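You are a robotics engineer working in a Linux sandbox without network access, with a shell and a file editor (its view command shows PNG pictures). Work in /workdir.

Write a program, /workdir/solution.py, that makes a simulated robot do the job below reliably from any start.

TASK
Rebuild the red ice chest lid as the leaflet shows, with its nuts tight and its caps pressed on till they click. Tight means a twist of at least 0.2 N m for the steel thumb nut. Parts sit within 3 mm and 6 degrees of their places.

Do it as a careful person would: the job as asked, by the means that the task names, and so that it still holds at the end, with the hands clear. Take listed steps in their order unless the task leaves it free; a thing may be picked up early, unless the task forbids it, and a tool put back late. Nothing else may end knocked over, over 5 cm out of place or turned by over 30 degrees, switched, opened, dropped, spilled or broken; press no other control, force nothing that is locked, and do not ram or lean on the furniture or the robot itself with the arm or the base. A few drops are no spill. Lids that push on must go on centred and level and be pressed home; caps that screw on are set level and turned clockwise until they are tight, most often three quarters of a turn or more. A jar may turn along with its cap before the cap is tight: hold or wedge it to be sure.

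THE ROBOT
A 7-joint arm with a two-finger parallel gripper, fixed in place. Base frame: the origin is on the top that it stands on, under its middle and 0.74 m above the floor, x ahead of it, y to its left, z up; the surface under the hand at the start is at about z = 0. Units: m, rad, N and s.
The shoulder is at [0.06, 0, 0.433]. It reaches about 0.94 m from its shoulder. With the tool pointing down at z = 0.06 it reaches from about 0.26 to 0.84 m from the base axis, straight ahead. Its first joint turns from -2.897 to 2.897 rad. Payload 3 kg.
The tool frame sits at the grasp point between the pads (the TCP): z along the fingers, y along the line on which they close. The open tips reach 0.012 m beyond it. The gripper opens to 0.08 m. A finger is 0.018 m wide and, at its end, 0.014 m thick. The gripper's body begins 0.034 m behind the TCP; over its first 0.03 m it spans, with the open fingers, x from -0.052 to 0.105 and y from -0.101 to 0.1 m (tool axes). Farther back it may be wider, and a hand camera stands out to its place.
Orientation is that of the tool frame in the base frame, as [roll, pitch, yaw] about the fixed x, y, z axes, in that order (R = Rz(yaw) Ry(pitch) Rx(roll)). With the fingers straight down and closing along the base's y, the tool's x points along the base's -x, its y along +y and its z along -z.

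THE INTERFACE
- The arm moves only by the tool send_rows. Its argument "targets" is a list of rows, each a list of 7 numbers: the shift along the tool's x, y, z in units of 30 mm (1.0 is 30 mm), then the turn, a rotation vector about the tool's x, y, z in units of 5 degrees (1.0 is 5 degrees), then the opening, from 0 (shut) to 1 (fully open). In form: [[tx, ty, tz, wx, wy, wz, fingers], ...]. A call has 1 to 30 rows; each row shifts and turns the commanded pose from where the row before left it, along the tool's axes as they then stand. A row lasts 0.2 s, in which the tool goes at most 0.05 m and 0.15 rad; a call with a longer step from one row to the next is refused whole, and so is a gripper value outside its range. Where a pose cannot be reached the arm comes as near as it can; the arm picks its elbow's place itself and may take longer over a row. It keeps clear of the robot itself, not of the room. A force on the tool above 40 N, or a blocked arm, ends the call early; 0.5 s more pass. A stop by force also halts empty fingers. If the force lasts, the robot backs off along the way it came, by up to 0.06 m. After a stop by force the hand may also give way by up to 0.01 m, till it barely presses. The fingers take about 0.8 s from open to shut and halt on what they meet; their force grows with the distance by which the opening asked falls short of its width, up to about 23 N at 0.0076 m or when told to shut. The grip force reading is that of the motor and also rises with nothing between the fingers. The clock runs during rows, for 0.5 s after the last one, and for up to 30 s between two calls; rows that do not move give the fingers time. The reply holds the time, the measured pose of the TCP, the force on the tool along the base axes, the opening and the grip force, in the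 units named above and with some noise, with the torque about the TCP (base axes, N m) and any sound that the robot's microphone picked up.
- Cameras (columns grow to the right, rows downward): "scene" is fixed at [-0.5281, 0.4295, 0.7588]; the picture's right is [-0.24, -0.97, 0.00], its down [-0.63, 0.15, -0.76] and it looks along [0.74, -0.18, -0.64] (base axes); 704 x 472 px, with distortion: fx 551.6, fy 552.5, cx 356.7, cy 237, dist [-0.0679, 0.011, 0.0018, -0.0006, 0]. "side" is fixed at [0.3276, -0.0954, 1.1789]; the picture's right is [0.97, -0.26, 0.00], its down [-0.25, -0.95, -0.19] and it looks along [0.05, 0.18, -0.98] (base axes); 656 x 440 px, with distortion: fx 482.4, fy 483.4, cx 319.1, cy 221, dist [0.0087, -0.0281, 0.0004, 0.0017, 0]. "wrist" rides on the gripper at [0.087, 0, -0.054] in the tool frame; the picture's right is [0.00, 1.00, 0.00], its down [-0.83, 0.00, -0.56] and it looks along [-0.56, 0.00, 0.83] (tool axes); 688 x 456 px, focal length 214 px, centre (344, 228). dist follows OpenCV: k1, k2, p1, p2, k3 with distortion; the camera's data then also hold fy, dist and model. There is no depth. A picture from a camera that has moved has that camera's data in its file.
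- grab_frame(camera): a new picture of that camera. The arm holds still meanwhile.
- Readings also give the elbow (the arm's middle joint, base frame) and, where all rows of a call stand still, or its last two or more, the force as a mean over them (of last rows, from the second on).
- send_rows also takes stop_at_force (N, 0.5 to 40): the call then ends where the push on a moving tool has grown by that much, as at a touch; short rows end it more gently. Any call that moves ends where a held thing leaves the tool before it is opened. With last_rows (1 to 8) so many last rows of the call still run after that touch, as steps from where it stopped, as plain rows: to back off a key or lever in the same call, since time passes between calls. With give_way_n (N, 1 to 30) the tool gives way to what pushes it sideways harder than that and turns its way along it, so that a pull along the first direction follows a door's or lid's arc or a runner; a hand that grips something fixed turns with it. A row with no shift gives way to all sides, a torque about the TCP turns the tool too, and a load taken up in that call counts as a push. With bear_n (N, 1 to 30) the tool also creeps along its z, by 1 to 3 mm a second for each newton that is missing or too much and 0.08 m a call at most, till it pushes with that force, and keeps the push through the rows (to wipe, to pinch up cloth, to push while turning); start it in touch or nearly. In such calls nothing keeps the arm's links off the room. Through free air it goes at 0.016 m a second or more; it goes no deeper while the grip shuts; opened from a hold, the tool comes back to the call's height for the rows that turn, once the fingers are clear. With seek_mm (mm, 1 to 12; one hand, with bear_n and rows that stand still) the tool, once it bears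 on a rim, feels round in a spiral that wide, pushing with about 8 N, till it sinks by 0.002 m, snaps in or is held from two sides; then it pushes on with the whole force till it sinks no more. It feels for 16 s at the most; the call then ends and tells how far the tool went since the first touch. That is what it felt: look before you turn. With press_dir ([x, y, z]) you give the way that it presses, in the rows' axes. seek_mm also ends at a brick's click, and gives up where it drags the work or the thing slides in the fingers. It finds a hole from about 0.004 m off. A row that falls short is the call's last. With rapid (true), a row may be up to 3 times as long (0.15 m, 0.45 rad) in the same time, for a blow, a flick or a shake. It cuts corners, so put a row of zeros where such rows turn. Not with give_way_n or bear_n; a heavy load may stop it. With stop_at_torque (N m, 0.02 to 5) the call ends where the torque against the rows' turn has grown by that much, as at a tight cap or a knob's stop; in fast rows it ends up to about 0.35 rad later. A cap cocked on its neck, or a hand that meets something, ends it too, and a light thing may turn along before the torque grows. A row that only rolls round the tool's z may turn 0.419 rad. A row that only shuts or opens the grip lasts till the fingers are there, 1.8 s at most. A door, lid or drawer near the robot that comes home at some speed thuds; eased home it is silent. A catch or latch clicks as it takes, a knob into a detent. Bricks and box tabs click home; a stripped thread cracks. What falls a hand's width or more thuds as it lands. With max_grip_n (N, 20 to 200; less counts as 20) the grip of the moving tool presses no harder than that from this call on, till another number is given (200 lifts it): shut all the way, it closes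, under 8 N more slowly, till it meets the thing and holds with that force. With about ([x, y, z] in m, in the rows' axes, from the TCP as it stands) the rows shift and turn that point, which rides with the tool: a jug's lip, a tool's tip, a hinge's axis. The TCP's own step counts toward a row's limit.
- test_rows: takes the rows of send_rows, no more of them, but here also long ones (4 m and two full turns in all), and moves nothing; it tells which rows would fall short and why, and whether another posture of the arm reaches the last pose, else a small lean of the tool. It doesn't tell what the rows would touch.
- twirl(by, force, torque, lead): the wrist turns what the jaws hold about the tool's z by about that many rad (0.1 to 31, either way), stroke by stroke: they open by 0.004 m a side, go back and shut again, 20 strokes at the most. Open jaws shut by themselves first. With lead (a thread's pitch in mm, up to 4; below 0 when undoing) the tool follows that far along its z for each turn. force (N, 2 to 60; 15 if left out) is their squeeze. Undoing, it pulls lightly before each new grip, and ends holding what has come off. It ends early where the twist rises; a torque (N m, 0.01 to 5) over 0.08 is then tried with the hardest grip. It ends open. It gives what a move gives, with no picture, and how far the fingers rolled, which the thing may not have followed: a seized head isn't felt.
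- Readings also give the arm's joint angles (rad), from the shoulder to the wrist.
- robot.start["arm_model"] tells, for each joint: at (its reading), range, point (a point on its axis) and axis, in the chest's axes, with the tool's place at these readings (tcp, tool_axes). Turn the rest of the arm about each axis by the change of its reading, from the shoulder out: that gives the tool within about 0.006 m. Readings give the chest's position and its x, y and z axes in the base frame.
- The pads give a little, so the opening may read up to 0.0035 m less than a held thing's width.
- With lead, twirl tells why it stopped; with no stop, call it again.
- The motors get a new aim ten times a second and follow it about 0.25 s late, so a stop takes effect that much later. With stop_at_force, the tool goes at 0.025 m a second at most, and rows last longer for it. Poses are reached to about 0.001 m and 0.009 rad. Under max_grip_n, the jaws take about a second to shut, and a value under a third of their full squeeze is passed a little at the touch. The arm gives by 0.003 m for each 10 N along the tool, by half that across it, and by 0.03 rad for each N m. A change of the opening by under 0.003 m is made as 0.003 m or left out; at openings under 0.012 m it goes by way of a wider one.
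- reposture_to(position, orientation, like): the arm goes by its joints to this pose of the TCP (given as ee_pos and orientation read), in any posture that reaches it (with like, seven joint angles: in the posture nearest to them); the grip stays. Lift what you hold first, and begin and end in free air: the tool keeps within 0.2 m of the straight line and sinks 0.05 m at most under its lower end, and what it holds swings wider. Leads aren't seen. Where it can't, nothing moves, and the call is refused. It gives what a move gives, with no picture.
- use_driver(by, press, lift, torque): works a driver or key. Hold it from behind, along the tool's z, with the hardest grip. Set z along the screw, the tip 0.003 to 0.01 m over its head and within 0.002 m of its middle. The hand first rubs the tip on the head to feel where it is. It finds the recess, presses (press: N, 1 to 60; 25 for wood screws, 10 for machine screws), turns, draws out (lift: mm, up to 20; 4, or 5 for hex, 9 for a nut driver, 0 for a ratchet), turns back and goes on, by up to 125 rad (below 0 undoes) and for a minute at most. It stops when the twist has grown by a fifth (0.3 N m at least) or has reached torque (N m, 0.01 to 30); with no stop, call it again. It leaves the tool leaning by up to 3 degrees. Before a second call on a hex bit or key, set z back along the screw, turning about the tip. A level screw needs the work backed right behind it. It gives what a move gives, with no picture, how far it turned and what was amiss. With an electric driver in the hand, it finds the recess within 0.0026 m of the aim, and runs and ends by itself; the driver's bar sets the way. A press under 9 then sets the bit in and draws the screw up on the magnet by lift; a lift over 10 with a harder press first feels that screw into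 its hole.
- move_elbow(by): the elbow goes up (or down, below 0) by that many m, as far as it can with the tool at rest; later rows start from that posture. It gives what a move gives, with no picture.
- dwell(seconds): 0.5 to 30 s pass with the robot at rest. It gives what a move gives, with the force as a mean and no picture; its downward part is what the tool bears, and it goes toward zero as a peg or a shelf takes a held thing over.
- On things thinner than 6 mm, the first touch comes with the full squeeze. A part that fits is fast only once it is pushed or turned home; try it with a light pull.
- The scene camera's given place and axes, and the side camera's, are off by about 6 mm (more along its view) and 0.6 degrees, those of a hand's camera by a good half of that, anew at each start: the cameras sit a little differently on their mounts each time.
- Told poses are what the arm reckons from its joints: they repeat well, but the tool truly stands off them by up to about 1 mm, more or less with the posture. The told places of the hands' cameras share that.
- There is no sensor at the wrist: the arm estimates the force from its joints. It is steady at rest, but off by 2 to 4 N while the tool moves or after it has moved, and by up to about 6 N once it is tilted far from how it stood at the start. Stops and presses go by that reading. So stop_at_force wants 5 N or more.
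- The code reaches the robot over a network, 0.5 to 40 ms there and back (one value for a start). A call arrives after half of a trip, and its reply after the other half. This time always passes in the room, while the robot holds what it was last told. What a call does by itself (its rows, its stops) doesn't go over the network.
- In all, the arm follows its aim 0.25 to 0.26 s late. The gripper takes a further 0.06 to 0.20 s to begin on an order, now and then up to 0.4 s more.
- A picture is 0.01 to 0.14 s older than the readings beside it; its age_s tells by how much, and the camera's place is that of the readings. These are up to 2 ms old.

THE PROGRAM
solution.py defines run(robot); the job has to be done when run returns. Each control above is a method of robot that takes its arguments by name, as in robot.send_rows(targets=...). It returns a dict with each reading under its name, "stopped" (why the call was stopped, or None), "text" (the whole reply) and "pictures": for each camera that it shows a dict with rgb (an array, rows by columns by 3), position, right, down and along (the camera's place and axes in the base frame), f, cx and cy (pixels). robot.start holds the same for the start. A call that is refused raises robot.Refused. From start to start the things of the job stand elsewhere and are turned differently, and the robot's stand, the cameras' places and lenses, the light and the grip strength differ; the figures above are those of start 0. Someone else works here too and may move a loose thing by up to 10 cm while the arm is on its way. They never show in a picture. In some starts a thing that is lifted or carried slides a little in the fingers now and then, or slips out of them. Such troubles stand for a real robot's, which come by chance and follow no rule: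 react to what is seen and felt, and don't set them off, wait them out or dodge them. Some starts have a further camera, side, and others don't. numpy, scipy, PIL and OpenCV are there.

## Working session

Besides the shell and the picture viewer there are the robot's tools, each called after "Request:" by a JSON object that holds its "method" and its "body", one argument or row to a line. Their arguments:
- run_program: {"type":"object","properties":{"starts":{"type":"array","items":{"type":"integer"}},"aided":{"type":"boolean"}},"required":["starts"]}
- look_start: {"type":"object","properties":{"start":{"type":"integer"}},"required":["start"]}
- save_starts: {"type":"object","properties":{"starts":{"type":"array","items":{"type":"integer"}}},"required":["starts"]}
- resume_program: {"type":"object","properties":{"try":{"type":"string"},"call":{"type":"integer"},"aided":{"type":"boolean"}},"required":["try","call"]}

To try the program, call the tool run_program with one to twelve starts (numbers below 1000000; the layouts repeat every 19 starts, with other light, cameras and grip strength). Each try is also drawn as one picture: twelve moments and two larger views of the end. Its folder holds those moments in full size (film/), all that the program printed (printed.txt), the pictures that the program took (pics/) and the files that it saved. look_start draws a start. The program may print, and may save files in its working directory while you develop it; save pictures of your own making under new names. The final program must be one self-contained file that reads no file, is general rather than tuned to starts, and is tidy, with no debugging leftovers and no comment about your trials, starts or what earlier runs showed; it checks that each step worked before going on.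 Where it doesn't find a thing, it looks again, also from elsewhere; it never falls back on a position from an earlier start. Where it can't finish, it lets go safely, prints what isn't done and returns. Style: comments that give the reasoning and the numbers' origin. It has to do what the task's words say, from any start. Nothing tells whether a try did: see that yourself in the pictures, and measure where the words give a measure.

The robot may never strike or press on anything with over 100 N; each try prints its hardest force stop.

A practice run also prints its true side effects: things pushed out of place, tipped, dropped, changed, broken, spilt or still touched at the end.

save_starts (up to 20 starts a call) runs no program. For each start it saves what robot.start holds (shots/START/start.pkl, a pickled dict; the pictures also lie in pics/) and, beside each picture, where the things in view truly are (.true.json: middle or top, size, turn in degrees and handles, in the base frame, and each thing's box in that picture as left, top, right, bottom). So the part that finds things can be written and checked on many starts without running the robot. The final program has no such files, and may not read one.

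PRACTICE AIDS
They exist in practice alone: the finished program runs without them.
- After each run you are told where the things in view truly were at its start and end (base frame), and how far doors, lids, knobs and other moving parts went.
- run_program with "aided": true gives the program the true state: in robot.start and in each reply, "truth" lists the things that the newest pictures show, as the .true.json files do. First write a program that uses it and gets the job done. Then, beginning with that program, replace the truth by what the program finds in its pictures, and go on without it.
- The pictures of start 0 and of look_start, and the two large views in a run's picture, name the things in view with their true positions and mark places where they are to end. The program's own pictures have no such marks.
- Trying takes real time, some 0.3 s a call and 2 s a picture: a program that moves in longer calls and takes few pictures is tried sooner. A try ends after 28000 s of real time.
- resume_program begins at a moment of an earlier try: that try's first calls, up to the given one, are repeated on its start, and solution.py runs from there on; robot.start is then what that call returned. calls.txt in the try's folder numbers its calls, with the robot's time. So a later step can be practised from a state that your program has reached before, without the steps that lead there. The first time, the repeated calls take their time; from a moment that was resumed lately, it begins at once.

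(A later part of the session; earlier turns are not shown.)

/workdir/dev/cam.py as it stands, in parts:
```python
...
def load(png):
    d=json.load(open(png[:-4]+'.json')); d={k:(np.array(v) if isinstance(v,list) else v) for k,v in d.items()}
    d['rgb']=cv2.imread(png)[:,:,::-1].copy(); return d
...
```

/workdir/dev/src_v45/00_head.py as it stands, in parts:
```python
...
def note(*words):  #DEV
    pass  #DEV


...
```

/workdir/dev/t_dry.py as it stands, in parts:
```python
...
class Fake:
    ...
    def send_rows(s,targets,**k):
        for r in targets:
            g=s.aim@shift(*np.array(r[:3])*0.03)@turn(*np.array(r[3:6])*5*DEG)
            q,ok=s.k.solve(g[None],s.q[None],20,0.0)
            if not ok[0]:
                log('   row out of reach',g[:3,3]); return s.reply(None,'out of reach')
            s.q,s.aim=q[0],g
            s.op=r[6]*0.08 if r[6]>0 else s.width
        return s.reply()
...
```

```bash
cd /workdir; cat dev/src/*.py > dev/sol.py; cd dev; export OMP_NUM_THREADS=1; (timeout 500 python3 t_dry.py 3 5 > /tmp/dry_a.txt 2>&1 &) ; timeout 500 python3 t_dry.py 6 7 > /tmp/dry_b.txt 2>&1; sleep 20; grep -n -i "lid\|liner\|done\|Trouble\|Error\|===\|Stopped" /tmp/dry_a.txt /tmp/dry_b.txt | cut -c1-220
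```

```text
/tmp/dry_a.txt:16:[  59s]    pick liner r=0.40 cost=7.5 price=2.6 lean=43 span=17/17 q3=0.8 q5=-0.2 q6=0.9 (-0.294, -0.060, 84)
/tmp/dry_a.txt:17:[  74s]    set down lid (0.008, 0.008, 0)
/tmp/dry_a.txt:19:[  74s] DONE 3 379
/tmp/dry_b.txt:10:[  59s]    set down lid (-0.016, 0.016, 0)
/tmp/dry_b.txt:12:[  60s] DONE 6 361
/tmp/dry_b.txt:25:[ 140s]    set down lid (0.016, 0.016, 0)
/tmp/dry_b.txt:27:[ 141s] DONE 7 365
```

```bash
sleep 25; tail -8 /tmp/dry_a.txt | cut -c1-200; cd /workdir/dev; python3 final.py; cd ..; python3 -c "import solution"; tail -3 solution.py; grep -c "note(" solution.py; md5sum solution.py
```

```text
[ 135s]    set down nut (0.330, -0.145, -60)
[ 162s]    set down lid (0.026, 0.026, 0)
[ 164s]    row out of reach [0.27 0.25 0.07]
[ 164s]   !! a move with the lid was stopped: out of reach; trying again
[ 165s]    set down lid (0.330, -0.175, -90)
[ 168s]    set down lid (-0.026, 0.026, 0)
[ 168s]    push [-26.  26.   9.]
[ 168s] DONE 5 399
2914 lines; longest 125 ; over 125: 0
        job.finish()
    except SETBACKS as trouble:
        print(f"The hand could not withdraw: {trouble}.")
0
48c077318d3a5b2852c03a442faa518c  solution.py
```

```bash
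cd /workdir; cat /tmp/dry_a.txt | sed -n 20,60p | cut -c1-200; cat dev/src_v45/*.py > dev/sol.py; cd dev; export OMP_NUM_THREADS=1; timeout 500 python3 t_dry.py 5 > /tmp/dry_c.txt 2>&1; echo OLD; cut -c1-200 /tmp/dry_c.txt; cat src/*.py > sol.py; sed -n 60,110p t_dry.py
```

```text
[  74s] layout 5
[  77s]    # site [0.42 0.16] 89.99999999999999
[  84s]      pick cap r=0.51 cost=0.1 price=0.0 lean=0 span=18/18 q3=-0.0 q5=-0.0 q6=0.3 (0.337, 0.193, 49)
[  86s]      set down cap (0.270, 0.065, 60)
[  87s]      pick nut r=0.38 cost=0.0 price=0.0 lean=0 span=24/24 q3=-0.0 q5=-0.0 q6=0.0 (0.316, 0.032, -116)
[  87s]      set down nut (0.330, -0.115, -150)
[  98s]      pick long foam r=0.37 cost=0.5 price=0.0 lean=0 span=41/41 q3=-0.0 q5=0.0 q6=0.0 (-0.038, 0.146, 103)
[  99s]      set down long foam (0.360, -0.205, 0)
[ 100s]      pick long foam r=0.41 cost=7.3 price=6.4 lean=10 span=57/41 q3=0.1 q5=-0.0 q6=-0.3 (0.080, 0.186, 86)
[ 101s]      set down long foam (0.480, -0.175, 0)
[ 102s]    pick shell r=0.22 cost=6.2 price=2.2 lean=30 span=16/16 q3=0.1 q5=0.1 q6=0.6 (0.000, 0.000, 0)
[ 102s]    set down shell (0.420, 0.155, 90)
[ 133s]    pick nut r=0.12 cost=11.2 price=3.1 lean=55 span=24/24 q3=-0.1 q5=-0.1 q6=0.9 (0.151, -0.177, -42)
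[ 135s]    set down nut (0.330, -0.145, -60)
[ 162s]    set down lid (0.026, 0.026, 0)
[ 164s]    row out of reach [0.27 0.25 0.07]
[ 164s]   !! a move with the lid was stopped: out of reach; trying again
[ 165s]    set down lid (0.330, -0.175, -90)
[ 168s]    set down lid (-0.026, 0.026, 0)
[ 168s]    push [-26.  26.   9.]
[ 168s] DONE 5 399
OLD
[   0s] layout 5
[   3s]    # site [0.42 0.16] 89.99999999999999
[  10s]      pick cap r=0.51 cost=0.1 price=0.0 lean=0 span=18/18 q3=-0.0 q5=-0.0 q6=0.3 (0.337, 0.193, 49)
[  12s]      set down cap (0.270, 0.065, 60)
[  12s]      pick nut r=0.38 cost=0.0 price=0.0 lean=0 span=24/24 q3=-0.0 q5=-0.0 q6=0.0 (0.316, 0.032, -116)
[  13s]      set down nut (0.330, -0.115, -150)
[  23s]      pick long foam r=0.37 cost=0.5 price=0.0 lean=0 span=41/41 q3=-0.0 q5=0.0 q6=0.0 (-0.038, 0.146, 103)
[  24s]      set down long foam (0.360, -0.205, 0)
[  25s]      pick long foam r=0.41 cost=7.3 price=6.4 lean=10 span=57/41 q3=0.1 q5=-0.0 q6=-0.3 (0.080, 0.186, 86)
[  26s]      set down long foam (0.480, -0.175, 0)
[  27s]    pick shell r=0.22 cost=6.2 price=2.2 lean=30 span=16/16 q3=0.1 q5=0.1 q6=0.6 (0.000, 0.000, 0)
[  27s]    set down shell (0.420, 0.155, 90)
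[  55s]    pick nut r=0.12 cost=11.2 price=3.1 lean=55 span=24/24 q3=-0.1 q5=-0.1 q6=0.9 (0.151, -0.177, -42)
[  56s]    set down nut (0.330, -0.145, -60)
[  85s]    set down lid (0.026, 0.026, 0)
[  87s]    push [26. 26.  9.]
[  87s] DONE 5 374
        if last[0] and last[0][0] in b.loose:
            p,old,new=last[0]; log('  FAIL',n,p.kind,loc(new),'now',loc(p.pose),t); p.pose=old; last[0]=None
            pickle.dump(dict(n=n,kind=p.kind,pose=new,loose=[(q.kind,q.pose) for q in b.loose if q is not p],shell=b.shell,mounted=len(b.mounted),frame=b.frame,leaflet=b.leaflet,wood=b.wood),open(f'/workdir/dev/mc/{n}_{seed}_{len(moved)}.pkl','wb'))
        recover(t)
    job.recover=recover2
    def pick2(reach):
        r.width=reach.grip.width
        if seed is not None and reach.part.kind in NEEDED and reach.part not in moved and rng.random()<0.4 and shove(reach.part): return False
        if reach.way.cost>3 or h.depth: log('  '*h.depth,'  pick',desc(reach),loc(reach.part.pose))
        return pick(reach)
    def set_down2(way,part): log('  '*h.depth,'  set down',part.kind,loc(part.pose)); set_down(way,part)
    def drag2(part):
        way=h.plan_drag(part) if part.kind in TOPS else None
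        log('   drag',part.kind,loc(part.pose),way and (inverse(b.frame)[:3,:3]@(way.poses[3]-way.poses[1])[:3,3]).round(3),way and way.poses[1][2,3].round(3))
        if way: part.pose=shift(*(way.poses[3]-way.poses[1])[:3,3]*(0.22 if 'foam' in part.kind and way.poses[1][2,3]>0.035 else 0.9))@part.pose
        return bool(way)
    def mount2(seat):
        if not b.listed(seat.kind): b.mounted.append(seat); return
        mount(seat)
    def press(part,snaps=-1): a.set_fingers(h.grip.width+0.008); return 0
    def screw(goal,left): h.hold(None)
    def push(landing): log('   push',(inverse(b.nest)@landing)[:3,3]*1e3); b.shell=b.nest
    h.pick,h.set_down,h.drag,job.mount,job.press,job.screw_down,job.push_home=pick2,set_down2,drag2,mount2,press,screw,push
    sol.say=lambda *w:log('  !!',*w)
    sol.note=lambda *w: log('   #',*w) if w[0]=='site' or isinstance(w[0],Trouble) else None
    log('layout',n)
    try: job.rebuild(); log('DONE',n,r.calls)
    except Trouble as t: log('FAILED',n,t,job.undone())
    except Exception: traceback.print_exc()
    return job
if __name__=='__main__':
    for a in sys.argv[1:]: dry(*map(int,a.split(':')))
```

```bash
cd /workdir/dev; export OMP_NUM_THREADS=1; sed -e "s/log('   row out of reach',g\[:3,3\])/log('   row out of reach',g[:3,3],s.q,q[0])/" -e "s/def set_down2(way,part): log(/def set_down2(way,part): log('q',way.posture,way.cost,way.poses[:,:3,3],way.poses[-1][:3,2]); log(/" t_dry.py > t_dry2.py; timeout 500 python3 t_dry2.py 5 > /tmp/dry_c.txt 2>&1; tail -32 /tmp/dry_c.txt | cut -c1-200; grep -n "def postures" -A48 src/20_robot.py; grep -n "def way_in" -A36 src/20_robot.py; python3 -c "
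import pickle;d=pickle.load(open('/workdir/shots/5/start.pkl','rb'));print([j['range'] for j in d['arm_model']['joints']] if 'joints' in d['arm_model'] else d['arm_model'])"
```

```text
[  25s] q [-0.75  0.47 -0.    2.83 -0.   -0.15  1.61] 0.10161122674311242 [[ 0.3  -0.22  0.08]
 [ 0.3  -0.22  0.03]] [ 0. -0. -1.]
[  25s]      set down long foam (0.360, -0.205, 0)
[  26s]      pick long foam r=0.41 cost=7.3 price=6.4 lean=10 span=57/41 q3=0.1 q5=-0.0 q6=-0.3 (0.080, 0.186, 86)
[  27s] q [-0.75  0.55 -0.    2.48 -0.    0.11  1.6 ] 0.10590061938023254 [[ 0.39 -0.31  0.08]
 [ 0.39 -0.31  0.03]] [-0. -0. -1.]
[  27s]      set down long foam (0.480, -0.175, 0)
[  28s]    pick shell r=0.22 cost=6.2 price=2.2 lean=30 span=16/16 q3=0.1 q5=0.1 q6=0.6 (0.000, 0.000, 0)
[  28s] q [ 0.79  0.9  -0.66  2.35 -0.08 -0.21 -1.87] 0.4187842932082881 [[ 0.59 -0.    0.07]
 [ 0.59 -0.    0.02]] [ 0.35 -0.35 -0.87]
[  28s]    set down shell (0.420, 0.155, 90)
[  57s]    pick nut r=0.12 cost=11.2 price=3.1 lean=55 span=24/24 q3=-0.1 q5=-0.1 q6=0.9 (0.151, -0.177, -42)
[  59s] q [-0.53  0.71 -0.01  2.22 -0.01  1.18 -0.01] 0.08180545320330296 [[ 0.33 -0.16  0.07]
 [ 0.33 -0.16  0.02]] [-0.71  0.41 -0.57]
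[  59s]    set down nut (0.330, -0.145, -60)
[  85s] q [ 0.53  0.33  0.09  2.79 -1.08  0.03 -2.23] 1.5032045687005495 [[0.27 0.25 0.12]
 [0.27 0.25 0.07]
 [0.23 0.18 0.07]
 [0.23 0.18 0.07]] [ 0. -0. -1.]
[  85s]    set down lid (0.026, 0.026, 0)
[  87s]    row out of reach [0.27 0.25 0.07] [ 0.76  0.48 -0.15  2.69 -1.36 -0.07 -1.94] [ 0.94  0.57 -0.31  2.58 -1.62 -0.17 -1.62]
[  87s]   !! a move with the lid was stopped: out of reach; trying again
[  88s] q [-0.74  0.37 -0.17  2.79 -1.3  -0.07 -1.96] 0.5508874585278447 [[ 0.3  -0.18  0.11]
 [ 0.3  -0.18  0.06]] [-0. -0. -1.]
[  88s]    set down lid (0.330, -0.175, -90)
[  91s] q [ 1.24  0.33 -0.09  2.79  1.06  0.03 -0.69] 1.3816268259600837 [[0.26 0.25 0.12]
 [0.26 0.25 0.07]
 [0.19 0.21 0.07]
 [0.19 0.21 0.07]] [-0.  0. -1.]
[  91s]    set down lid (-0.026, 0.026, 0)
[  91s]    push [-26.  26.   9.]
[  91s] DONE 5 399
177:    def postures(self, ways, opening, boxes, load=NOTHING):
178-        """For each way (poses that rows will join), the best posture at its first pose and its cost.
179-
180-        The cost is infinite where the arm cannot follow the way clear of the boxes.
181-        """
182-        ways = np.array(ways)
183-        best, cost = np.zeros((len(ways), 7)), np.full(len(ways), np.inf)
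184-        free = np.flatnonzero((self.hand_gap(ways, opening, boxes, load) > 0).all(1))
185-        if len(free):
186-            seeds = np.array([self.kinematics.seeds(ways[i, -1]) for i in free])
187-            owner, q = np.repeat(free, seeds.shape[1]), seeds.reshape(-1, 7)
188-            # Solve the last pose first, as it is the tightest, and walk back from there.
189-            room = np.full(len(q), np.inf)
190-            for k in reversed(range(ways.shape[1])):
191-                if len(q):
192-                    last = k == ways.shape[1] - 1
193-                    new, good = self.kinematics.solve(ways[owner, k], q, 40 if last else 12)
194-                    good &= last | (np.abs(new - q).max(1) < 1.2)
195-                    good[good] = self.gap(new[good], opening, boxes, load) > 0
196-                    room = np.minimum(room, np.minimum(new - self.kinematics.low, self.kinematics.high - new).min(1))
197-                    owner, q, room = owner[good], new[good], room[good]
198-            # An upright elbow and a straight wrist, well off the joints' ends, track rows best.
199-            # The robot refuses many postures with the elbow far out or the wrist turned over.
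200-            swing, wrist = np.abs(q[:, 2]), np.abs(q[:, 4])
201-            price = (0.3 * swing + 0.3 * wrist + 4 * np.maximum(0, 0.2 - room) + 0.05 * np.abs(q - self.joints).sum(1)
202-                     + 3 * np.maximum(0, swing - 0.9) + 2 * ((wrist > 1.7) & (q[:, 5] < -0.12)))
203-            for i, posture, amount in zip(owner, q, price):
204-                if amount < cost[i]:
205-                    best[i], cost[i] = posture, amount
206-        for pose in self.vain:
207-            cost[free] += [3 * any(differ(pose, ways[i, k]) < 0.02 for k in (0, -1)) for i in free]
208-        return best, cost
209-
210-    def way_in(self, ends, opening, boxes, load, height, prices=0.0):
211-        """The cheapest way down to one of the tool poses `ends` from `height` above it, or None.
212-
213-        It leads straight down if it can. Under the stand's plate it has a level leg from the side,
214-        on which a long load may also have to swing round.
215-        """
216-        ends = np.array(ends)
217-        costs = self.postures(ends[:, None], opening, boxes)[1] + prices
218-        usable = [k for k in np.argsort(costs) if np.isfinite(costs[k])]
219-        legs = [(far, (0,)) for far in (0, 0.04, 0.08, 0.13, 0.2)]
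220-        if np.ptp(load[:, :3], axis=0).max() > 0.2:
221-            legs += [(far, (-70, -35, 35, 70)) for far in (0.02, 0.06)]
222-        for far, swings in legs if usable else ():
223-            # The leg's heights clear the table, the cleats, small parts, the foam or the studs.
224-            moves = [(far * np.cos(angle), far * np.sin(angle), low * MM, swing * DEG) for angle, low, swing in
225-                     product(np.arange(0, 360, 30) * DEG, (5, 14, 22, 35, 46), swings)] if far else [(0, 0, height, 0)]
210:    def way_in(self, ends, opening, boxes, load, height, prices=0.0):
211-        """The cheapest way down to one of the tool poses `ends` from `height` above it, or None.
212-
213-        It leads straight down if it can. Under the stand's plate it has a level leg from the side,
214-        on which a long load may also have to swing round.
215-        """
216-        ends = np.array(ends)
217-        costs = self.postures(ends[:, None], opening, boxes)[1] + prices
218-        usable = [k for k in np.argsort(costs) if np.isfinite(costs[k])]
219-        legs = [(far, (0,)) for far in (0, 0.04, 0.08, 0.13, 0.2)]
220-        if np.ptp(load[:, :3], axis=0).max() > 0.2:
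221-            legs += [(far, (-70, -35, 35, 70)) for far in (0.02, 0.06)]
222-        for far, swings in legs if usable else ():
223-            # The leg's heights clear the table, the cleats, small parts, the foam or the studs.
224-            moves = [(far * np.cos(angle), far * np.sin(angle), low * MM, swing * DEG) for angle, low, swing in
225-                     product(np.arange(0, 360, 30) * DEG, (5, 14, 22, 35, 46), swings)] if far else [(0, 0, height, 0)]
226-            options = list(product(usable[:3] if far else usable, moves))
227-            corners = np.array([((x, y, height, swing), (x, y, low, swing), (0, 0, low, 0), (0, 0, 0, 0))
228-                                for _, (x, y, low, swing) in options])
229-            steps = np.linspace(corners[:, :-1], corners[:, 1:], 6, endpoint=False, axis=2).reshape(-1, 18, 4)
230-            poses = np.repeat(ends[[k for k, _ in options], None], 19, 1)
231-            poses[:, :18, :3, 3] += steps[..., :3]
232-            spins = Rotation.from_rotvec(steps.reshape(-1, 4)[:, 3:] * (0, 0, 1)).as_matrix().reshape(-1, 18, 3, 3)
233-            poses[:, :18, :3, :3] = spins @ poses[:, :18, :3, :3]
234-            gaps = self.hand_gap(poses[:, 0], opening, boxes, load) - 6 * MM
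235-            for up in (0.025, 0.05):   # its upper end must not lie under the plate
236-                gaps[gaps > 0] *= self.hand_gap(shift(z=up) @ poses[gaps > 0, 0], opening, [], load) > 2 * MM
237-            for k in (12, 6, 9, 3, 11, 10, 8, 7, 5, 4) if far else ():
238-                gaps[gaps > 0] = np.minimum(gaps[gaps > 0], self.hand_gap(poses[gaps > 0, k], opening, boxes, load))
239-            free = gaps > 0
240-            free[free] = self.hand_gap(poses[free, 13:], opening, [], load, table=False).min(1, initial=1) > 0
241-            order = sorted(np.flatnonzero(free), key=lambda i: -gaps[i])[:30]
242-            if order:
243-                postures, totals = self.postures(poses[order][:, (0, 6, 12, 15, 18)], opening, boxes)
244-                totals += 4 * far + 100 * np.maximum(0, 4 * MM - gaps[order])
245-                totals += np.broadcast_to(prices, len(ends))[[options[i][0] for i in order]]
246-                best = totals.argmin()
{'at': [0.51854, 0.0171, 0.00052, 2.4096, -0.00087, 0.71768, 0.51993], 'range': [[-2.86234, 2.86234], [-1.72788, 1.72788], [-2.86234, 2.86234], [0.10472, 3.03687], [-2.86234, 2.86234], [-0.57596, 3.12414], [-3.64774, 2.07694]], 'point': [[0.06, 0.0, 0.0], [0.06, 0.0, 0.0], [0.0647, 0.0027, 0.316], [0.1363, 0.0436, 0.3146], [0.4089, 0.1994, 0.0787], [0.4089, 0.1994, 0.0787], [0.4851, 0.2429, -0.0286]], 'axis': [[0.0, 0.0, 1.0], [-0.4956, 0.8685, 0.0], [0.0148, 0.0085, 0.9999], [-0.4961, 0.8683, 0.0], [0.5691, 0.3252, -0.7552], [-0.4967, 0.8679, -0.0005], [-0.0022, -0.0019, -1.0]], 'slides': [False, False, False, False, False, False, False], 'tcp': [0.4849, 0.2427, -0.1286], 'tool_axes': [[-1.0, 0.0002, 0.0022], [0.0002, 1.0, -0.0019], [-0.0022, -0.0019, -1.0]]}
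```

Request:
{"method": "run_program", "body": {
  "starts": [171,172,173,174,175,176,177,178,179,180,181,182]
}}

```text
start 171: the program ran to its end; ended at 1462 s after 953 calls; force stops 1, the hardest at 40 N; side effects: none; picture: runs/033_start171/film.png
truly, at the start (base frame, m): long foam block middle [0.357, 0.441, 0.015], turned 79.0 degrees; short foam block middle [0.079, 0.428, 0.015], turned 89.0 degrees; short foam block middle [0.541, 0.407, 0.015], turned -114.0 degrees; long foam block middle [0.184, 0.431, 0.015], turned 80.0 degrees; lid liner middle [-0.087, 0.325, 0.016], turned 77.0 degrees; hinge leaf middle [0.406, 0.233, 0.006], turned 52.0 degrees; hinge leaf middle [0.615, 0.243, 0.006], turned -177.0 degrees; latch catch middle [0.648, 0.434, 0.008], turned 145.0 degrees; steel thumb nut middle [0.475, 0.162, 0.009], turned -116.0 degrees; steel thumb nut middle [0.362, -0.013, 0.009], turned 170.0 degrees; steel thumb nut middle [0.321, 0.13, 0.009], turned 109.0 degrees; press cap middle [0.59, 0.133, 0.009], turned -41.0 degrees; press cap middle [0.488, 0.491, 0.009], turned -64.0 degrees; press cap middle [0.479, 0.337, 0.009], turned 142.0 degrees; press cap middle [0.222, 0.059, 0.009], turned -100.0 degrees; lid shell middle [0.21, 0.26, 0.022], turned 0.0 degrees
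truly, at the end (base frame, m): long foam block middle [0.297, 0.26, 0.023], turned 179.0 degrees; short foam block middle [0.238, 0.261, 0.023], turned -1.0 degrees; short foam block middle [0.179, 0.262, 0.023], turned -1.0 degrees; long foam block middle [0.12, 0.262, 0.023], turned 179.0 degrees; lid liner middle [0.209, 0.261, 0.042], turned 0.0 degrees; hinge leaf middle [0.125, 0.346, 0.032], turned -1.0 degrees; hinge leaf middle [0.295, 0.345, 0.032], turned 0.0 degrees; latch catch middle [0.208, 0.173, 0.034], turned -1.0 degrees; steel thumb nut middle [0.125, 0.338, 0.043], turned -89.0 degrees; steel thumb nut middle [0.295, 0.337, 0.043], turned -171.0 degrees; steel thumb nut middle [0.209, 0.183, 0.043], turned -158.0 degrees; press cap middle [0.081, 0.294, 0.039], turned 34.0 degrees; press cap middle [0.338, 0.227, 0.039], turned -79.0 degrees; press cap middle [0.08, 0.23, 0.039], turned -177.0 degrees; press cap middle [0.339, 0.291, 0.039], turned 153.0 degrees; lid shell middle [0.209, 0.26, 0.022], turned -1.0 degrees
the hinge is not where it was seen; trying again
the arm was stopped on its way: stopped in row 8: the held thing left the tool; the commanded pose is now the measured one; trying again
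the nut slipped out of the fingers; trying again
The lid is rebuilt.

start 172: the program ran to its end; ended at 1091 s after 650 calls; force stops 0; side effects: none; picture: runs/033_start172/film.png
truly, at the start (base frame, m): long foam block middle [0.297, -0.432, 0.015], turned 104.0 degrees; short foam block middle [0.562, -0.426, 0.015], turned 52.0 degrees; short foam block middle [0.089, -0.339, 0.015], turned 168.0 degrees; long foam block middle [0.44, -0.455, 0.015], turned -100.0 degrees; lid liner middle [0.665, -0.207, 0.016], turned -82.0 degrees; hinge leaf middle [0.168, -0.351, 0.006], turned -118.0 degrees; hinge leaf middle [0.202, -0.432, 0.006], turned -23.0 degrees; latch catch middle [0.123, -0.461, 0.008], turned 94.0 degrees; steel thumb nut middle [0.024, -0.517, 0.009], turned -73.0 degrees; steel thumb nut middle [0.153, -0.176, 0.009], turned 125.0 degrees; steel thumb nut middle [0.172, -0.065, 0.009], turned 107.0 degrees; press cap middle [0.239, -0.001, 0.009], turned -6.0 degrees; press cap middle [0.238, -0.115, 0.009], turned -51.0 degrees; press cap middle [0.139, -0.251, 0.009], turned -85.0 degrees; press cap middle [-0.037, -0.28, 0.009], turned -124.0 degrees; lid shell middle [0.39, -0.26, 0.022], turned 180.0 degrees
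truly, at the end (base frame, m): long foam block middle [0.477, -0.262, 0.023], turned 179.0 degrees; short foam block middle [0.359, -0.26, 0.023], turned -1.0 degrees; short foam block middle [0.418, -0.261, 0.023], turned 179.0 degrees; long foam block middle [0.3, -0.26, 0.023], turned 179.0 degrees; lid liner middle [0.389, -0.26, 0.042], turned 179.0 degrees; hinge leaf middle [0.473, -0.347, 0.032], turned 179.0 degrees; hinge leaf middle [0.302, -0.345, 0.032], turned 178.0 degrees; latch catch middle [0.39, -0.172, 0.034], turned 179.0 degrees; steel thumb nut middle [0.474, -0.338, 0.043], turned -31.0 degrees; steel thumb nut middle [0.304, -0.336, 0.043], turned -3.0 degrees; steel thumb nut middle [0.391, -0.183, 0.043], turned 102.0 degrees; press cap middle [0.26, -0.29, 0.039], turned -177.0 degrees; press cap middle [0.261, -0.226, 0.039], turned -8.0 degrees; press cap middle [0.518, -0.293, 0.039], turned 48.0 degrees; press cap middle [0.519, -0.229, 0.039], turned -48.0 degrees; lid shell middle [0.39, -0.26, 0.022], turned 179.0 degrees
The lid is rebuilt.

start 173: the program ran to its end; ended at 1136 s after 792 calls; force stops 0; side effects: none; picture: runs/033_start173/film.png
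truly, at the start (base frame, m): long foam block middle [0.608, -0.007, 0.015], turned 45.0 degrees; short foam block middle [0.433, 0.163, 0.015], turned 77.0 degrees; short foam block middle [0.721, -0.149, 0.015], turned 100.0 degrees; long foam block middle [0.532, 0.089, 0.015], turned 68.0 degrees; lid liner middle [0.289, 0.189, 0.016], turned 46.0 degrees; hinge leaf middle [0.687, -0.307, 0.006], turned -47.0 degrees; hinge leaf middle [0.89, -0.026, 0.006], turned 145.0 degrees; latch catch middle [0.649, -0.215, 0.008], turned -1.0 degrees; steel thumb nut middle [0.539, -0.269, 0.009], turned 46.0 degrees; steel thumb nut middle [0.595, -0.167, 0.009], turned 129.0 degrees; steel thumb nut middle [0.674, -0.059, 0.009], turned -19.0 degrees; press cap middle [0.448, -0.31, 0.009], turned -110.0 degrees; press cap middle [0.48, -0.462, 0.009], turned -103.0 degrees; press cap middle [0.74, -0.346, 0.009], turned 51.0 degrees; press cap middle [0.427, -0.248, 0.009], turned -48.0 degrees; lid leaflet middle [0.673, 0.164, 0.133], turned -45.0 degrees
truly, at the end (base frame, m): long foam block middle [0.377, -0.007, 0.023], turned 134.0 degrees; short foam block middle [0.459, -0.092, 0.023], turned 134.0 degrees; short foam block middle [0.419, -0.05, 0.023], turned 134.0 degrees; long foam block middle [0.501, -0.134, 0.023], turned 134.0 degrees; lid liner middle [0.438, -0.071, 0.042], turned -45.0 degrees; hinge leaf middle [0.441, 0.05, 0.032], turned -45.0 degrees; hinge leaf middle [0.559, -0.071, 0.032], turned -45.0 degrees; latch catch middle [0.375, -0.132, 0.033], turned -46.0 degrees; steel thumb nut middle [0.434, 0.044, 0.043], turned 51.0 degrees; steel thumb nut middle [0.553, -0.078, 0.043], turned 123.0 degrees; steel thumb nut middle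 [0.383, -0.124, 0.043], turned -66.0 degrees; press cap middle [0.325, -0.001, 0.039], turned 27.0 degrees; press cap middle [0.371, 0.044, 0.039], turned -44.0 degrees; press cap middle [0.551, -0.14, 0.039], turned 64.0 degrees; press cap middle [0.506, -0.185, 0.039], turned -34.0 degrees; lid shell middle [0.438, -0.071, 0.022], turned -46.0 degrees
the hinge is not where it was seen; trying again
The lid is rebuilt.

start 174: the program ran to its end; ended at 4192 s after 2094 calls; force stops 0; side effects: none; picture: runs/033_start174/film.png
truly, at the start (base frame, m): long foam block middle [0.361, 0.505, 0.015], turned 166.0 degrees; short foam block middle [-0.207, 0.418, 0.015], turned 98.0 degrees; short foam block middle [0.158, 0.445, 0.015], turned -108.0 degrees; long foam block middle [0.051, 0.436, 0.015], turned -43.0 degrees; lid liner middle [-0.283, 0.201, 0.016], turned 84.0 degrees; hinge leaf middle [0.333, 0.248, 0.006], turned 52.0 degrees; hinge leaf middle [0.46, 0.208, 0.006], turned 23.0 degrees; latch catch middle [0.247, 0.262, 0.008], turned -131.0 degrees; steel thumb nut middle [0.222, 0.079, 0.009], turned -166.0 degrees; steel thumb nut middle [0.316, 0.394, 0.009], turned 149.0 degrees; steel thumb nut middle [0.253, 0.35, 0.009], turned 161.0 degrees; press cap middle [0.187, 0.358, 0.009], turned 121.0 degrees; press cap middle [0.355, 0.163, 0.009], turned -69.0 degrees; press cap middle [0.278, 0.479, 0.009], turned -4.0 degrees; press cap middle [0.305, 0.072, 0.009], turned 111.0 degrees; lid leaflet middle [0.007, 0.596, 0.133], turned 0.0 degrees
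truly, at the end (base frame, m): long foam block middle [0.367, 0.553, 0.023], turned 82.0 degrees; short foam block middle [0.351, 0.436, 0.023], turned -98.0 degrees; short foam block middle [0.359, 0.495, 0.023], turned -98.0 degrees; long foam block middle [0.342, 0.378, 0.023], turned 82.0 degrees; lid liner middle [-0.283, 0.201, 0.016], turned 84.0 degrees; hinge leaf middle [0.428, 0.37, 0.032], turned -98.0 degrees; hinge leaf middle [0.451, 0.538, 0.032], turned -98.0 degrees; latch catch middle [0.269, 0.477, 0.034], turned -98.0 degrees; steel thumb nut middle [0.279, 0.476, 0.045], turned 12.0 degrees; steel thumb nut middle [0.42, 0.371, 0.043], turned 93.0 degrees; steel thumb nut middle [0.443, 0.539, 0.043], turned 121.0 degrees; press cap middle [0.187, 0.358, 0.009], turned 121.0 degrees; press cap middle [0.355, 0.163, 0.009], turned -69.0 degrees; press cap middle [0.399, 0.239, 0.009], turned -37.0 degrees; press cap middle [0.305, 0.072, 0.009], turned 111.0 degrees; lid shell middle [0.355, 0.465, 0.022], turned -98.0 degrees
the long foam is not where it was seen; trying again
the nut came off its stud; trying again
the nut is stuck; trying again
the nut is stuck; trying again
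the nut is stuck; trying again
the nut is stuck; trying again
the nut is stuck; trying again
the nut slipped out of the fingers; trying again
the fingers closed to 0 mm on the nut; trying again
no nut was found; trying again
no nut can be reached; trying again
Stopped, because no nut can be reached. Not done: nut, liner, cap, cap, cap, cap, the lid back in its nest.

start 175: the program ran to its end; ended at 1057 s after 660 calls; force stops 1, the hardest at 40 N; side effects: none; picture: runs/033_start175/film.png
truly, at the start (base frame, m): long foam block middle [0.318, -0.429, 0.015], turned -82.0 degrees; short foam block middle [0.543, -0.402, 0.015], turned 96.0 degrees; short foam block middle [0.137, -0.324, 0.015], turned -103.0 degrees; long foam block middle [0.435, -0.432, 0.015], turned -121.0 degrees; lid liner middle [0.671, -0.233, 0.016], turned -99.0 degrees; hinge leaf middle [0.375, -0.066, 0.006], turned -27.0 degrees; hinge leaf middle [0.254, 0.042, 0.006], turned -132.0 degrees; latch catch middle [0.034, -0.212, 0.008], turned -153.0 degrees; steel thumb nut middle [0.121, -0.243, 0.009], turned 44.0 degrees; steel thumb nut middle [0.225, -0.417, 0.009], turned 73.0 degrees; steel thumb nut middle [0.045, -0.146, 0.009], turned 43.0 degrees; press cap middle [0.207, -0.334, 0.009], turned 38.0 degrees; press cap middle [0.301, -0.038, 0.009], turned -18.0 degrees; press cap middle [0.071, -0.397, 0.009], turned 58.0 degrees; press cap middle [0.047, -0.445, 0.009], turned 121.0 degrees; lid shell middle [0.39, -0.26, 0.022], turned 180.0 degrees
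truly, at the end (base frame, m): long foam block middle [0.301, -0.258, 0.023], turned -2.0 degrees; short foam block middle [0.36, -0.259, 0.023], turned 179.0 degrees; short foam block middle [0.418, -0.261, 0.023], turned -1.0 degrees; long foam block middle [0.478, -0.262, 0.023], turned 179.0 degrees; lid liner middle [0.389, -0.26, 0.042], turned 179.0 degrees; hinge leaf middle [0.473, -0.347, 0.032], turned 179.0 degrees; hinge leaf middle [0.304, -0.344, 0.032], turned 179.0 degrees; latch catch middle [0.391, -0.173, 0.033], turned 179.0 degrees; steel thumb nut middle [0.303, -0.335, 0.043], turned 159.0 degrees; steel thumb nut middle [0.473, -0.339, 0.043], turned 80.0 degrees; steel thumb nut middle [0.391, -0.183, 0.043], turned 90.0 degrees; press cap middle [0.262, -0.225, 0.039], turned 52.0 degrees; press cap middle [0.26, -0.289, 0.039], turned -168.0 degrees; press cap middle [0.518, -0.295, 0.039], turned 102.0 degrees; press cap middle [0.519, -0.231, 0.039], turned -165.0 degrees; lid shell middle [0.39, -0.26, 0.022], turned 179.0 degrees
The lid is rebuilt.

start 176: the program ran to its end; ended at 1364 s after 875 calls; force stops 1, the hardest at 40 N; side effects: none; picture: runs/033_start176/film.png
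truly, at the start (base frame, m): long foam block middle [0.378, 0.252, 0.015], turned 41.0 degrees; short foam block middle [0.196, 0.422, 0.015], turned 154.0 degrees; short foam block middle [0.313, -0.003, 0.015], turned 152.0 degrees; long foam block middle [0.266, 0.307, 0.015], turned 58.0 degrees; lid liner middle [-0.011, 0.311, 0.016], turned 48.0 degrees; hinge leaf middle [0.286, -0.091, 0.006], turned 49.0 degrees; hinge leaf middle [0.432, -0.172, 0.006], turned 73.0 degrees; latch catch middle [0.437, 0.13, 0.008], turned -36.0 degrees; steel thumb nut middle [0.436, -0.024, 0.009], turned -161.0 degrees; steel thumb nut middle [0.373, 0.092, 0.009], turned 54.0 degrees; steel thumb nut middle [0.171, -0.055, 0.009], turned -87.0 degrees; press cap middle [0.38, -0.032, 0.009], turned -51.0 degrees; press cap middle [0.565, 0.075, 0.009], turned 4.0 degrees; press cap middle [0.393, -0.092, 0.009], turned 7.0 degrees; press cap middle [0.48, 0.073, 0.009], turned 147.0 degrees; lid leaflet middle [0.425, 0.411, 0.133], turned -45.0 degrees
truly, at the end (base frame, m): long foam block middle [0.128, 0.237, 0.023], turned -45.0 degrees; short foam block middle [0.17, 0.195, 0.023], turned 135.0 degrees; short foam block middle [0.212, 0.153, 0.023], turned 135.0 degrees; long foam block middle [0.253, 0.111, 0.023], turned -45.0 degrees; lid liner middle [0.191, 0.174, 0.042], turned -45.0 degrees; hinge leaf middle [0.311, 0.175, 0.032], turned -45.0 degrees; hinge leaf middle [0.191, 0.295, 0.032], turned -45.0 degrees; latch catch middle [0.13, 0.113, 0.034], turned -44.0 degrees; steel thumb nut middle [0.185, 0.29, 0.043], turned -150.0 degrees; steel thumb nut middle [0.305, 0.17, 0.043], turned 43.0 degrees; steel thumb nut middle [0.136, 0.121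, 0.043], turned -58.0 degrees; press cap middle [0.305, 0.107, 0.039], turned -21.0 degrees; press cap middle [0.26, 0.062, 0.039], turned 19.0 degrees; press cap middle [0.077, 0.244, 0.039], turned 97.0 degrees; press cap middle [0.122, 0.289, 0.04], turned -154.0 degrees; lid shell middle [0.191, 0.175, 0.022], turned -45.0 degrees
the long foam is not where it was seen; trying again
The lid is rebuilt.

start 177: the program ran to its end; ended at 1298 s after 1057 calls; force stops 1, the hardest at 40 N; side effects: none; picture: runs/033_start177/film.png
truly, at the start (base frame, m): long foam block middle [0.415, 0.007, 0.015], turned -2.0 degrees; short foam block middle [0.408, 0.234, 0.015], turned 1.0 degrees; short foam block middle [0.422, -0.101, 0.015], turned -2.0 degrees; long foam block middle [0.415, 0.127, 0.015], turned -3.0 degrees; lid liner middle [0.25, 0.371, 0.016], turned -15.0 degrees; hinge leaf middle [0.447, -0.268, 0.006], turned 66.0 degrees; hinge leaf middle [0.319, -0.208, 0.006], turned 71.0 degrees; latch catch middle [0.568, -0.25, 0.008], turned 177.0 degrees; steel thumb nut middle [0.193, -0.12, 0.009], turned -8.0 degrees; steel thumb nut middle [0.139, -0.279, 0.009], turned -56.0 degrees; steel thumb nut middle [0.491, -0.097, 0.009], turned 72.0 degrees; press cap middle [0.23, -0.235, 0.009], turned 125.0 degrees; press cap middle [0.309, -0.135, 0.009], turned 72.0 degrees; press cap middle [0.266, -0.118, 0.009], turned -98.0 degrees; press cap middle [0.355, -0.098, 0.009], turned 134.0 degrees; lid leaflet middle [0.576, 0.157, 0.133], turned -87.0 degrees
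truly, at the end (base frame, m): long foam block middle [0.258, 0.177, 0.023], turned 90.0 degrees; short foam block middle [0.259, 0.06, 0.023], turned 90.0 degrees; short foam block middle [0.259, 0.118, 0.023], turned 90.0 degrees; long foam block middle [0.259, 0.0, 0.023], turned 90.0 degrees; lid liner middle [0.259, 0.088, 0.042], turned -90.0 degrees; hinge leaf middle [0.345, 0.173, 0.032], turned -90.0 degrees; hinge leaf middle [0.345, 0.005, 0.032], turned -90.0 degrees; latch catch middle [0.172, 0.089, 0.034], turned -90.0 degrees; steel thumb nut middle [0.182, 0.089, 0.043], turned 81.0 degrees; steel thumb nut middle [0.336, 0.004, 0.043], turned 31.0 degrees; steel thumb nut middle [0.336, 0.174, 0.043], turned 119.0 degrees; press cap middle [0.227, 0.218, 0.039], turned -116.0 degrees; press cap middle [0.227, -0.04, 0.039], turned 147.0 degrees; press cap middle [0.291, -0.04, 0.039], turned 82.0 degrees; press cap middle [0.291, 0.218, 0.039], turned -151.0 degrees; lid shell middle [0.259, 0.089, 0.022], turned -90.0 degrees
The lid is rebuilt.

start 178: the program ran to its end; ended at 1319 s after 993 calls; force stops 0; side effects: none; picture: runs/033_start178/film.png
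truly, at the start (base frame, m): long foam block middle [0.429, -0.098, 0.015], turned -88.0 degrees; short foam block middle [0.43, 0.183, 0.015], turned 94.0 degrees; short foam block middle [0.417, -0.174, 0.015], turned 147.0 degrees; long foam block middle [0.422, 0.036, 0.015], turned -103.0 degrees; lid liner middle [0.223, 0.264, 0.016], turned -10.0 degrees; hinge leaf middle [0.169, -0.215, 0.006], turned 123.0 degrees; hinge leaf middle [0.311, -0.405, 0.006], turned -64.0 degrees; latch catch middle [0.521, -0.285, 0.008], turned -37.0 degrees; steel thumb nut middle [0.192, -0.42, 0.009], turned 42.0 degrees; steel thumb nut middle [0.186, -0.337, 0.009], turned 124.0 degrees; steel thumb nut middle [0.386, -0.379, 0.009], turned 69.0 degrees; press cap middle [0.251, -0.19, 0.009], turned 177.0 degrees; press cap middle [0.206, -0.278, 0.009], turned -97.0 degrees; press cap middle [0.286, -0.327, 0.009], turned -63.0 degrees; press cap middle [-0.011, -0.143, 0.009], turned -1.0 degrees; lid shell middle [0.26, -0.01, 0.022], turned -90.0 degrees
truly, at the end (base frame, m): long foam block middle [0.259, -0.097, 0.023], turned -90.0 degrees; short foam block middle [0.258, -0.037, 0.023], turned 90.0 degrees; short foam block middle [0.258, 0.022, 0.023], turned 90.0 degrees; long foam block middle [0.258, 0.08, 0.023], turned -90.0 degrees; lid liner middle [0.259, -0.008, 0.042], turned -90.0 degrees; hinge leaf middle [0.345, -0.095, 0.032], turned -91.0 degrees; hinge leaf middle [0.345, 0.076, 0.032], turned -90.0 degrees; latch catch middle [0.172, -0.01, 0.034], turned -89.0 degrees; steel thumb nut middle [0.182, -0.009, 0.043], turned 106.0 degrees; steel thumb nut middle [0.336, 0.076, 0.043], turned -164.0 degrees; steel thumb nut middle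 [0.336, -0.094, 0.043], turned 92.0 degrees; press cap middle [0.227, -0.138, 0.039], turned 117.0 degrees; press cap middle [0.291, 0.12, 0.04], turned -22.0 degrees; press cap middle [0.227, 0.12, 0.039], turned 27.0 degrees; press cap middle [0.291, -0.138, 0.039], turned 74.0 degrees; lid shell middle [0.259, -0.009, 0.022], turned -90.0 degrees
the cap is not where it was seen; trying again
The lid is rebuilt.

start 179: the program ran to its end; ended at 1133 s after 717 calls; force stops 1, the hardest at 40 N; side effects: none; picture: runs/033_start179/film.png
truly, at the start (base frame, m): long foam block middle [0.594, -0.006, 0.015], turned 60.0 degrees; short foam block middle [0.415, 0.194, 0.015], turned -28.0 degrees; short foam block middle [0.62, -0.106, 0.015], turned 133.0 degrees; long foam block middle [0.532, 0.092, 0.015], turned 28.0 degrees; lid liner middle [0.235, 0.197, 0.016], turned 49.0 degrees; hinge leaf middle [0.761, -0.117, 0.006], turned -124.0 degrees; hinge leaf middle [0.301, -0.206, 0.006], turned 69.0 degrees; latch catch middle [0.688, -0.142, 0.008], turned -47.0 degrees; steel thumb nut middle [0.817, -0.06, 0.009], turned -1.0 degrees; steel thumb nut middle [0.577, -0.275, 0.009], turned -18.0 degrees; steel thumb nut middle [0.753, -0.268, 0.009], turned -151.0 degrees; press cap middle [0.57, -0.187, 0.009], turned 149.0 degrees; press cap middle [0.61, -0.345, 0.009], turned -75.0 degrees; press cap middle [0.771, -0.042, 0.009], turned 51.0 degrees; press cap middle [0.539, -0.305, 0.009], turned 179.0 degrees; lid shell middle [0.403, -0.035, 0.022], turned -45.0 degrees
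truly, at the end (base frame, m): long foam block middle [0.342, 0.029, 0.023], turned 134.0 degrees; short foam block middle [0.383, -0.014, 0.023], turned -46.0 degrees; short foam block middle [0.423, -0.057, 0.023], turned 134.0 degrees; long foam block middle [0.464, -0.1, 0.023], turned 134.0 degrees; lid liner middle [0.403, -0.036, 0.042], turned 134.0 degrees; hinge leaf middle [0.523, -0.037, 0.032], turned -46.0 degrees; hinge leaf middle [0.407, 0.085, 0.032], turned -46.0 degrees; latch catch middle [0.34, -0.096, 0.033], turned -46.0 degrees; steel thumb nut middle [0.348, -0.089, 0.043], turned -43.0 degrees; steel thumb nut middle [0.4, 0.079, 0.043], turned 3.0 degrees; steel thumb nut middle [0.518, -0.043, 0.043], turned -160.0 degrees; press cap middle [0.337, 0.08, 0.039], turned -167.0 degrees; press cap middle [0.47, -0.151, 0.039], turned -61.0 degrees; press cap middle [0.516, -0.106, 0.039], turned 35.0 degrees; press cap middle [0.291, 0.035, 0.039], turned -32.0 degrees; lid shell middle [0.403, -0.036, 0.022], turned -46.0 degrees
the long foam stands 4 mm off its seat; trying again
the fingers did not get down to the long foam; trying again
The lid is rebuilt.

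start 180: the program ran to its end; ended at 1556 s after 1014 calls; force stops 1, the hardest at 40 N; side effects: none; picture: runs/033_start180/film.png
truly, at the start (base frame, m): long foam block middle [0.298, 0.436, 0.015], turned 93.0 degrees; short foam block middle [0.057, 0.437, 0.015], turned 87.0 degrees; short foam block middle [0.406, 0.419, 0.015], turned 96.0 degrees; long foam block middle [0.172, 0.426, 0.015], turned 87.0 degrees; lid liner middle [-0.071, 0.311, 0.016], turned 91.0 degrees; hinge leaf middle [0.481, 0.125, 0.006], turned 86.0 degrees; hinge leaf middle [0.525, 0.509, 0.006], turned -14.0 degrees; latch catch middle [0.621, 0.449, 0.008], turned 67.0 degrees; steel thumb nut middle [0.16, 0.09, 0.009], turned 4.0 degrees; steel thumb nut middle [0.411, 0.288, 0.009], turned 2.0 degrees; steel thumb nut middle [0.399, 0.178, 0.009], turned 156.0 degrees; press cap middle [0.453, 0.278, 0.009], turned -56.0 degrees; press cap middle [0.501, 0.429, 0.009], turned 29.0 degrees; press cap middle [0.384, 0.118, 0.009], turned 149.0 degrees; press cap middle [0.504, 0.306, 0.009], turned -48.0 degrees; lid shell middle [0.21, 0.26, 0.022], turned 0.0 degrees
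truly, at the end (base frame, m): long foam block middle [0.298, 0.26, 0.023], turned -1.0 degrees; short foam block middle [0.18, 0.26, 0.023], turned -1.0 degrees; short foam block middle [0.239, 0.261, 0.023], turned 179.0 degrees; long foam block middle [0.121, 0.261, 0.023], turned 179.0 degrees; lid liner middle [0.21, 0.26, 0.042], turned 179.0 degrees; hinge leaf middle [0.297, 0.344, 0.032], turned -1.0 degrees; hinge leaf middle [0.126, 0.346, 0.032], turned -1.0 degrees; latch catch middle [0.209, 0.172, 0.033], turned -2.0 degrees; steel thumb nut middle [0.21, 0.183, 0.043], turned -42.0 degrees; steel thumb nut middle [0.126, 0.338, 0.043], turned 19.0 degrees; steel thumb nut middle [0.296, 0.336, 0.043], turned 164.0 degrees; press cap middle [0.082, 0.293, 0.039], turned -10.0 degrees; press cap middle [0.081, 0.229, 0.039], turned -104.0 degrees; press cap middle [0.34, 0.291, 0.039], turned 164.0 degrees; press cap middle [0.339, 0.227, 0.039], turned -50.0 degrees; lid shell middle [0.211, 0.26, 0.022], turned -1.0 degrees
the fingers did not get down to the nut; trying again
The lid is rebuilt.

start 181: the program ran to its end; ended at 1093 s after 659 calls; force stops 0; side effects: none; picture: runs/033_start181/film.png
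truly, at the start (base frame, m): long foam block middle [0.552, -0.597, 0.015], turned 84.0 degrees; short foam block middle [0.4, -0.209, 0.015], turned -6.0 degrees; short foam block middle [0.192, -0.555, 0.015], turned -174.0 degrees; long foam block middle [0.428, -0.315, 0.015], turned -13.0 degrees; lid liner middle [0.326, -0.054, 0.016], turned 2.0 degrees; hinge leaf middle [0.434, -0.66, 0.006], turned 102.0 degrees; hinge leaf middle [0.387, -0.568, 0.006], turned 154.0 degrees; latch catch middle [0.428, -0.453, 0.008], turned -84.0 degrees; steel thumb nut middle [0.28, -0.685, 0.009], turned -23.0 degrees; steel thumb nut middle [0.291, -0.51, 0.009], turned -67.0 degrees; steel thumb nut middle [0.066, -0.37, 0.009], turned 44.0 degrees; press cap middle [0.13, -0.573, 0.009], turned 70.0 degrees; press cap middle [0.103, -0.297, 0.009], turned 145.0 degrees; press cap middle [0.084, -0.596, 0.009], turned -153.0 degrees; press cap middle [0.141, -0.492, 0.009], turned 71.0 degrees; lid shell middle [0.26, -0.31, 0.022], turned -90.0 degrees
truly, at the end (base frame, m): long foam block middle [0.258, -0.399, 0.023], turned 89.0 degrees; short foam block middle [0.26, -0.34, 0.023], turned -92.0 degrees; short foam block middle [0.262, -0.281, 0.023], turned -91.0 degrees; long foam block middle [0.262, -0.222, 0.023], turned 88.0 degrees; lid liner middle [0.261, -0.309, 0.042], turned -91.0 degrees; hinge leaf middle [0.344, -0.397, 0.032], turned -91.0 degrees; hinge leaf middle [0.348, -0.228, 0.032], turned -92.0 degrees; latch catch middle [0.173, -0.308, 0.034], turned -91.0 degrees; steel thumb nut middle [0.183, -0.308, 0.043], turned -34.0 degrees; steel thumb nut middle [0.335, -0.397, 0.043], turned -79.0 degrees; steel thumb nut middle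 [0.339, -0.227, 0.043], turned 65.0 degrees; press cap middle [0.295, -0.182, 0.039], turned 114.0 degrees; press cap middle [0.29, -0.439, 0.04], turned 171.0 degrees; press cap middle [0.225, -0.438, 0.039], turned -137.0 degrees; press cap middle [0.231, -0.18, 0.039], turned -124.0 degrees; lid shell middle [0.26, -0.31, 0.022], turned -91.0 degrees
The lid is rebuilt.

start 182: the program ran to its end; ended at 1000 s after 656 calls; force stops 0; side effects: none; picture: runs/033_start182/film.png
truly, at the start (base frame, m): long foam block middle [0.605, -0.011, 0.015], turned 28.0 degrees; short foam block middle [0.467, 0.179, 0.015], turned 48.0 degrees; short foam block middle [0.85, -0.18, 0.015], turned -104.0 degrees; long foam block middle [0.541, 0.082, 0.015], turned 44.0 degrees; lid liner middle [0.243, 0.149, 0.016], turned 52.0 degrees; hinge leaf middle [0.453, -0.435, 0.006], turned 109.0 degrees; hinge leaf middle [0.296, -0.26, 0.006], turned 122.0 degrees; latch catch middle [0.662, -0.095, 0.008], turned -51.0 degrees; steel thumb nut middle [0.682, -0.169, 0.009], turned 48.0 degrees; steel thumb nut middle [0.564, -0.228, 0.009], turned 0.0 degrees; steel thumb nut middle [0.746, -0.111, 0.009], turned 160.0 degrees; press cap middle [0.601, -0.363, 0.009], turned -139.0 degrees; press cap middle [0.364, -0.333, 0.009], turned -20.0 degrees; press cap middle [0.431, -0.277, 0.009], turned -134.0 degrees; press cap middle [0.695, -0.318, 0.009], turned 61.0 degrees; lid leaflet middle [0.673, 0.164, 0.133], turned -45.0 degrees
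truly, at the end (base frame, m): long foam block middle [0.377, -0.006, 0.023], turned 134.0 degrees; short foam block middle [0.418, -0.049, 0.023], turned -46.0 degrees; short foam block middle [0.459, -0.091, 0.023], turned -46.0 degrees; long foam block middle [0.499, -0.133, 0.023], turned 134.0 degrees; lid liner middle [0.438, -0.072, 0.042], turned -46.0 degrees; hinge leaf middle [0.558, -0.073, 0.032], turned -46.0 degrees; hinge leaf middle [0.441, 0.049, 0.032], turned -46.0 degrees; latch catch middle [0.375, -0.131, 0.033], turned -46.0 degrees; steel thumb nut middle [0.553, -0.078, 0.043], turned 40.0 degrees; steel thumb nut middle [0.435, 0.044, 0.043], turned 5.0 degrees; steel thumb nut middle [0.383, -0.124, 0.043], turned 121.0 degrees; press cap middle [0.505, -0.186, 0.039], turned -127.0 degrees; press cap middle [0.326, 0.0, 0.039], turned 115.0 degrees; press cap middle [0.372, 0.044, 0.039], turned -81.0 degrees; press cap middle [0.551, -0.141, 0.039], turned 74.0 degrees; lid shell middle [0.438, -0.071, 0.022], turned -46.0 degrees
The lid is rebuilt.
```

```bash
cd /workdir/runs/033_start174; ls; ls pics | wc -l; head -3 calls.txt | cut -c1-400; wc calls.txt; cat printed.txt
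```

```text
calls.txt
film
film.png
pics
printed.txt
solution.py
1274
1 10.1 s reposture_to
2 10.1 s grab_frame
3 15.1 s reposture_to
 2094  8376 51698 calls.txt
the long foam is not where it was seen; trying again
the nut came off its stud; trying again
the nut is stuck; trying again
the nut is stuck; trying again
the nut is stuck; trying again
the nut is stuck; trying again
the nut is stuck; trying again
the nut slipped out of the fingers; trying again
the fingers closed to 0 mm on the nut; trying again
no nut was found; trying again
no nut can be reached; trying again
Stopped, because no nut can be reached. Not done: nut, liner, cap, cap, cap, cap, the lid back in its nest.
```

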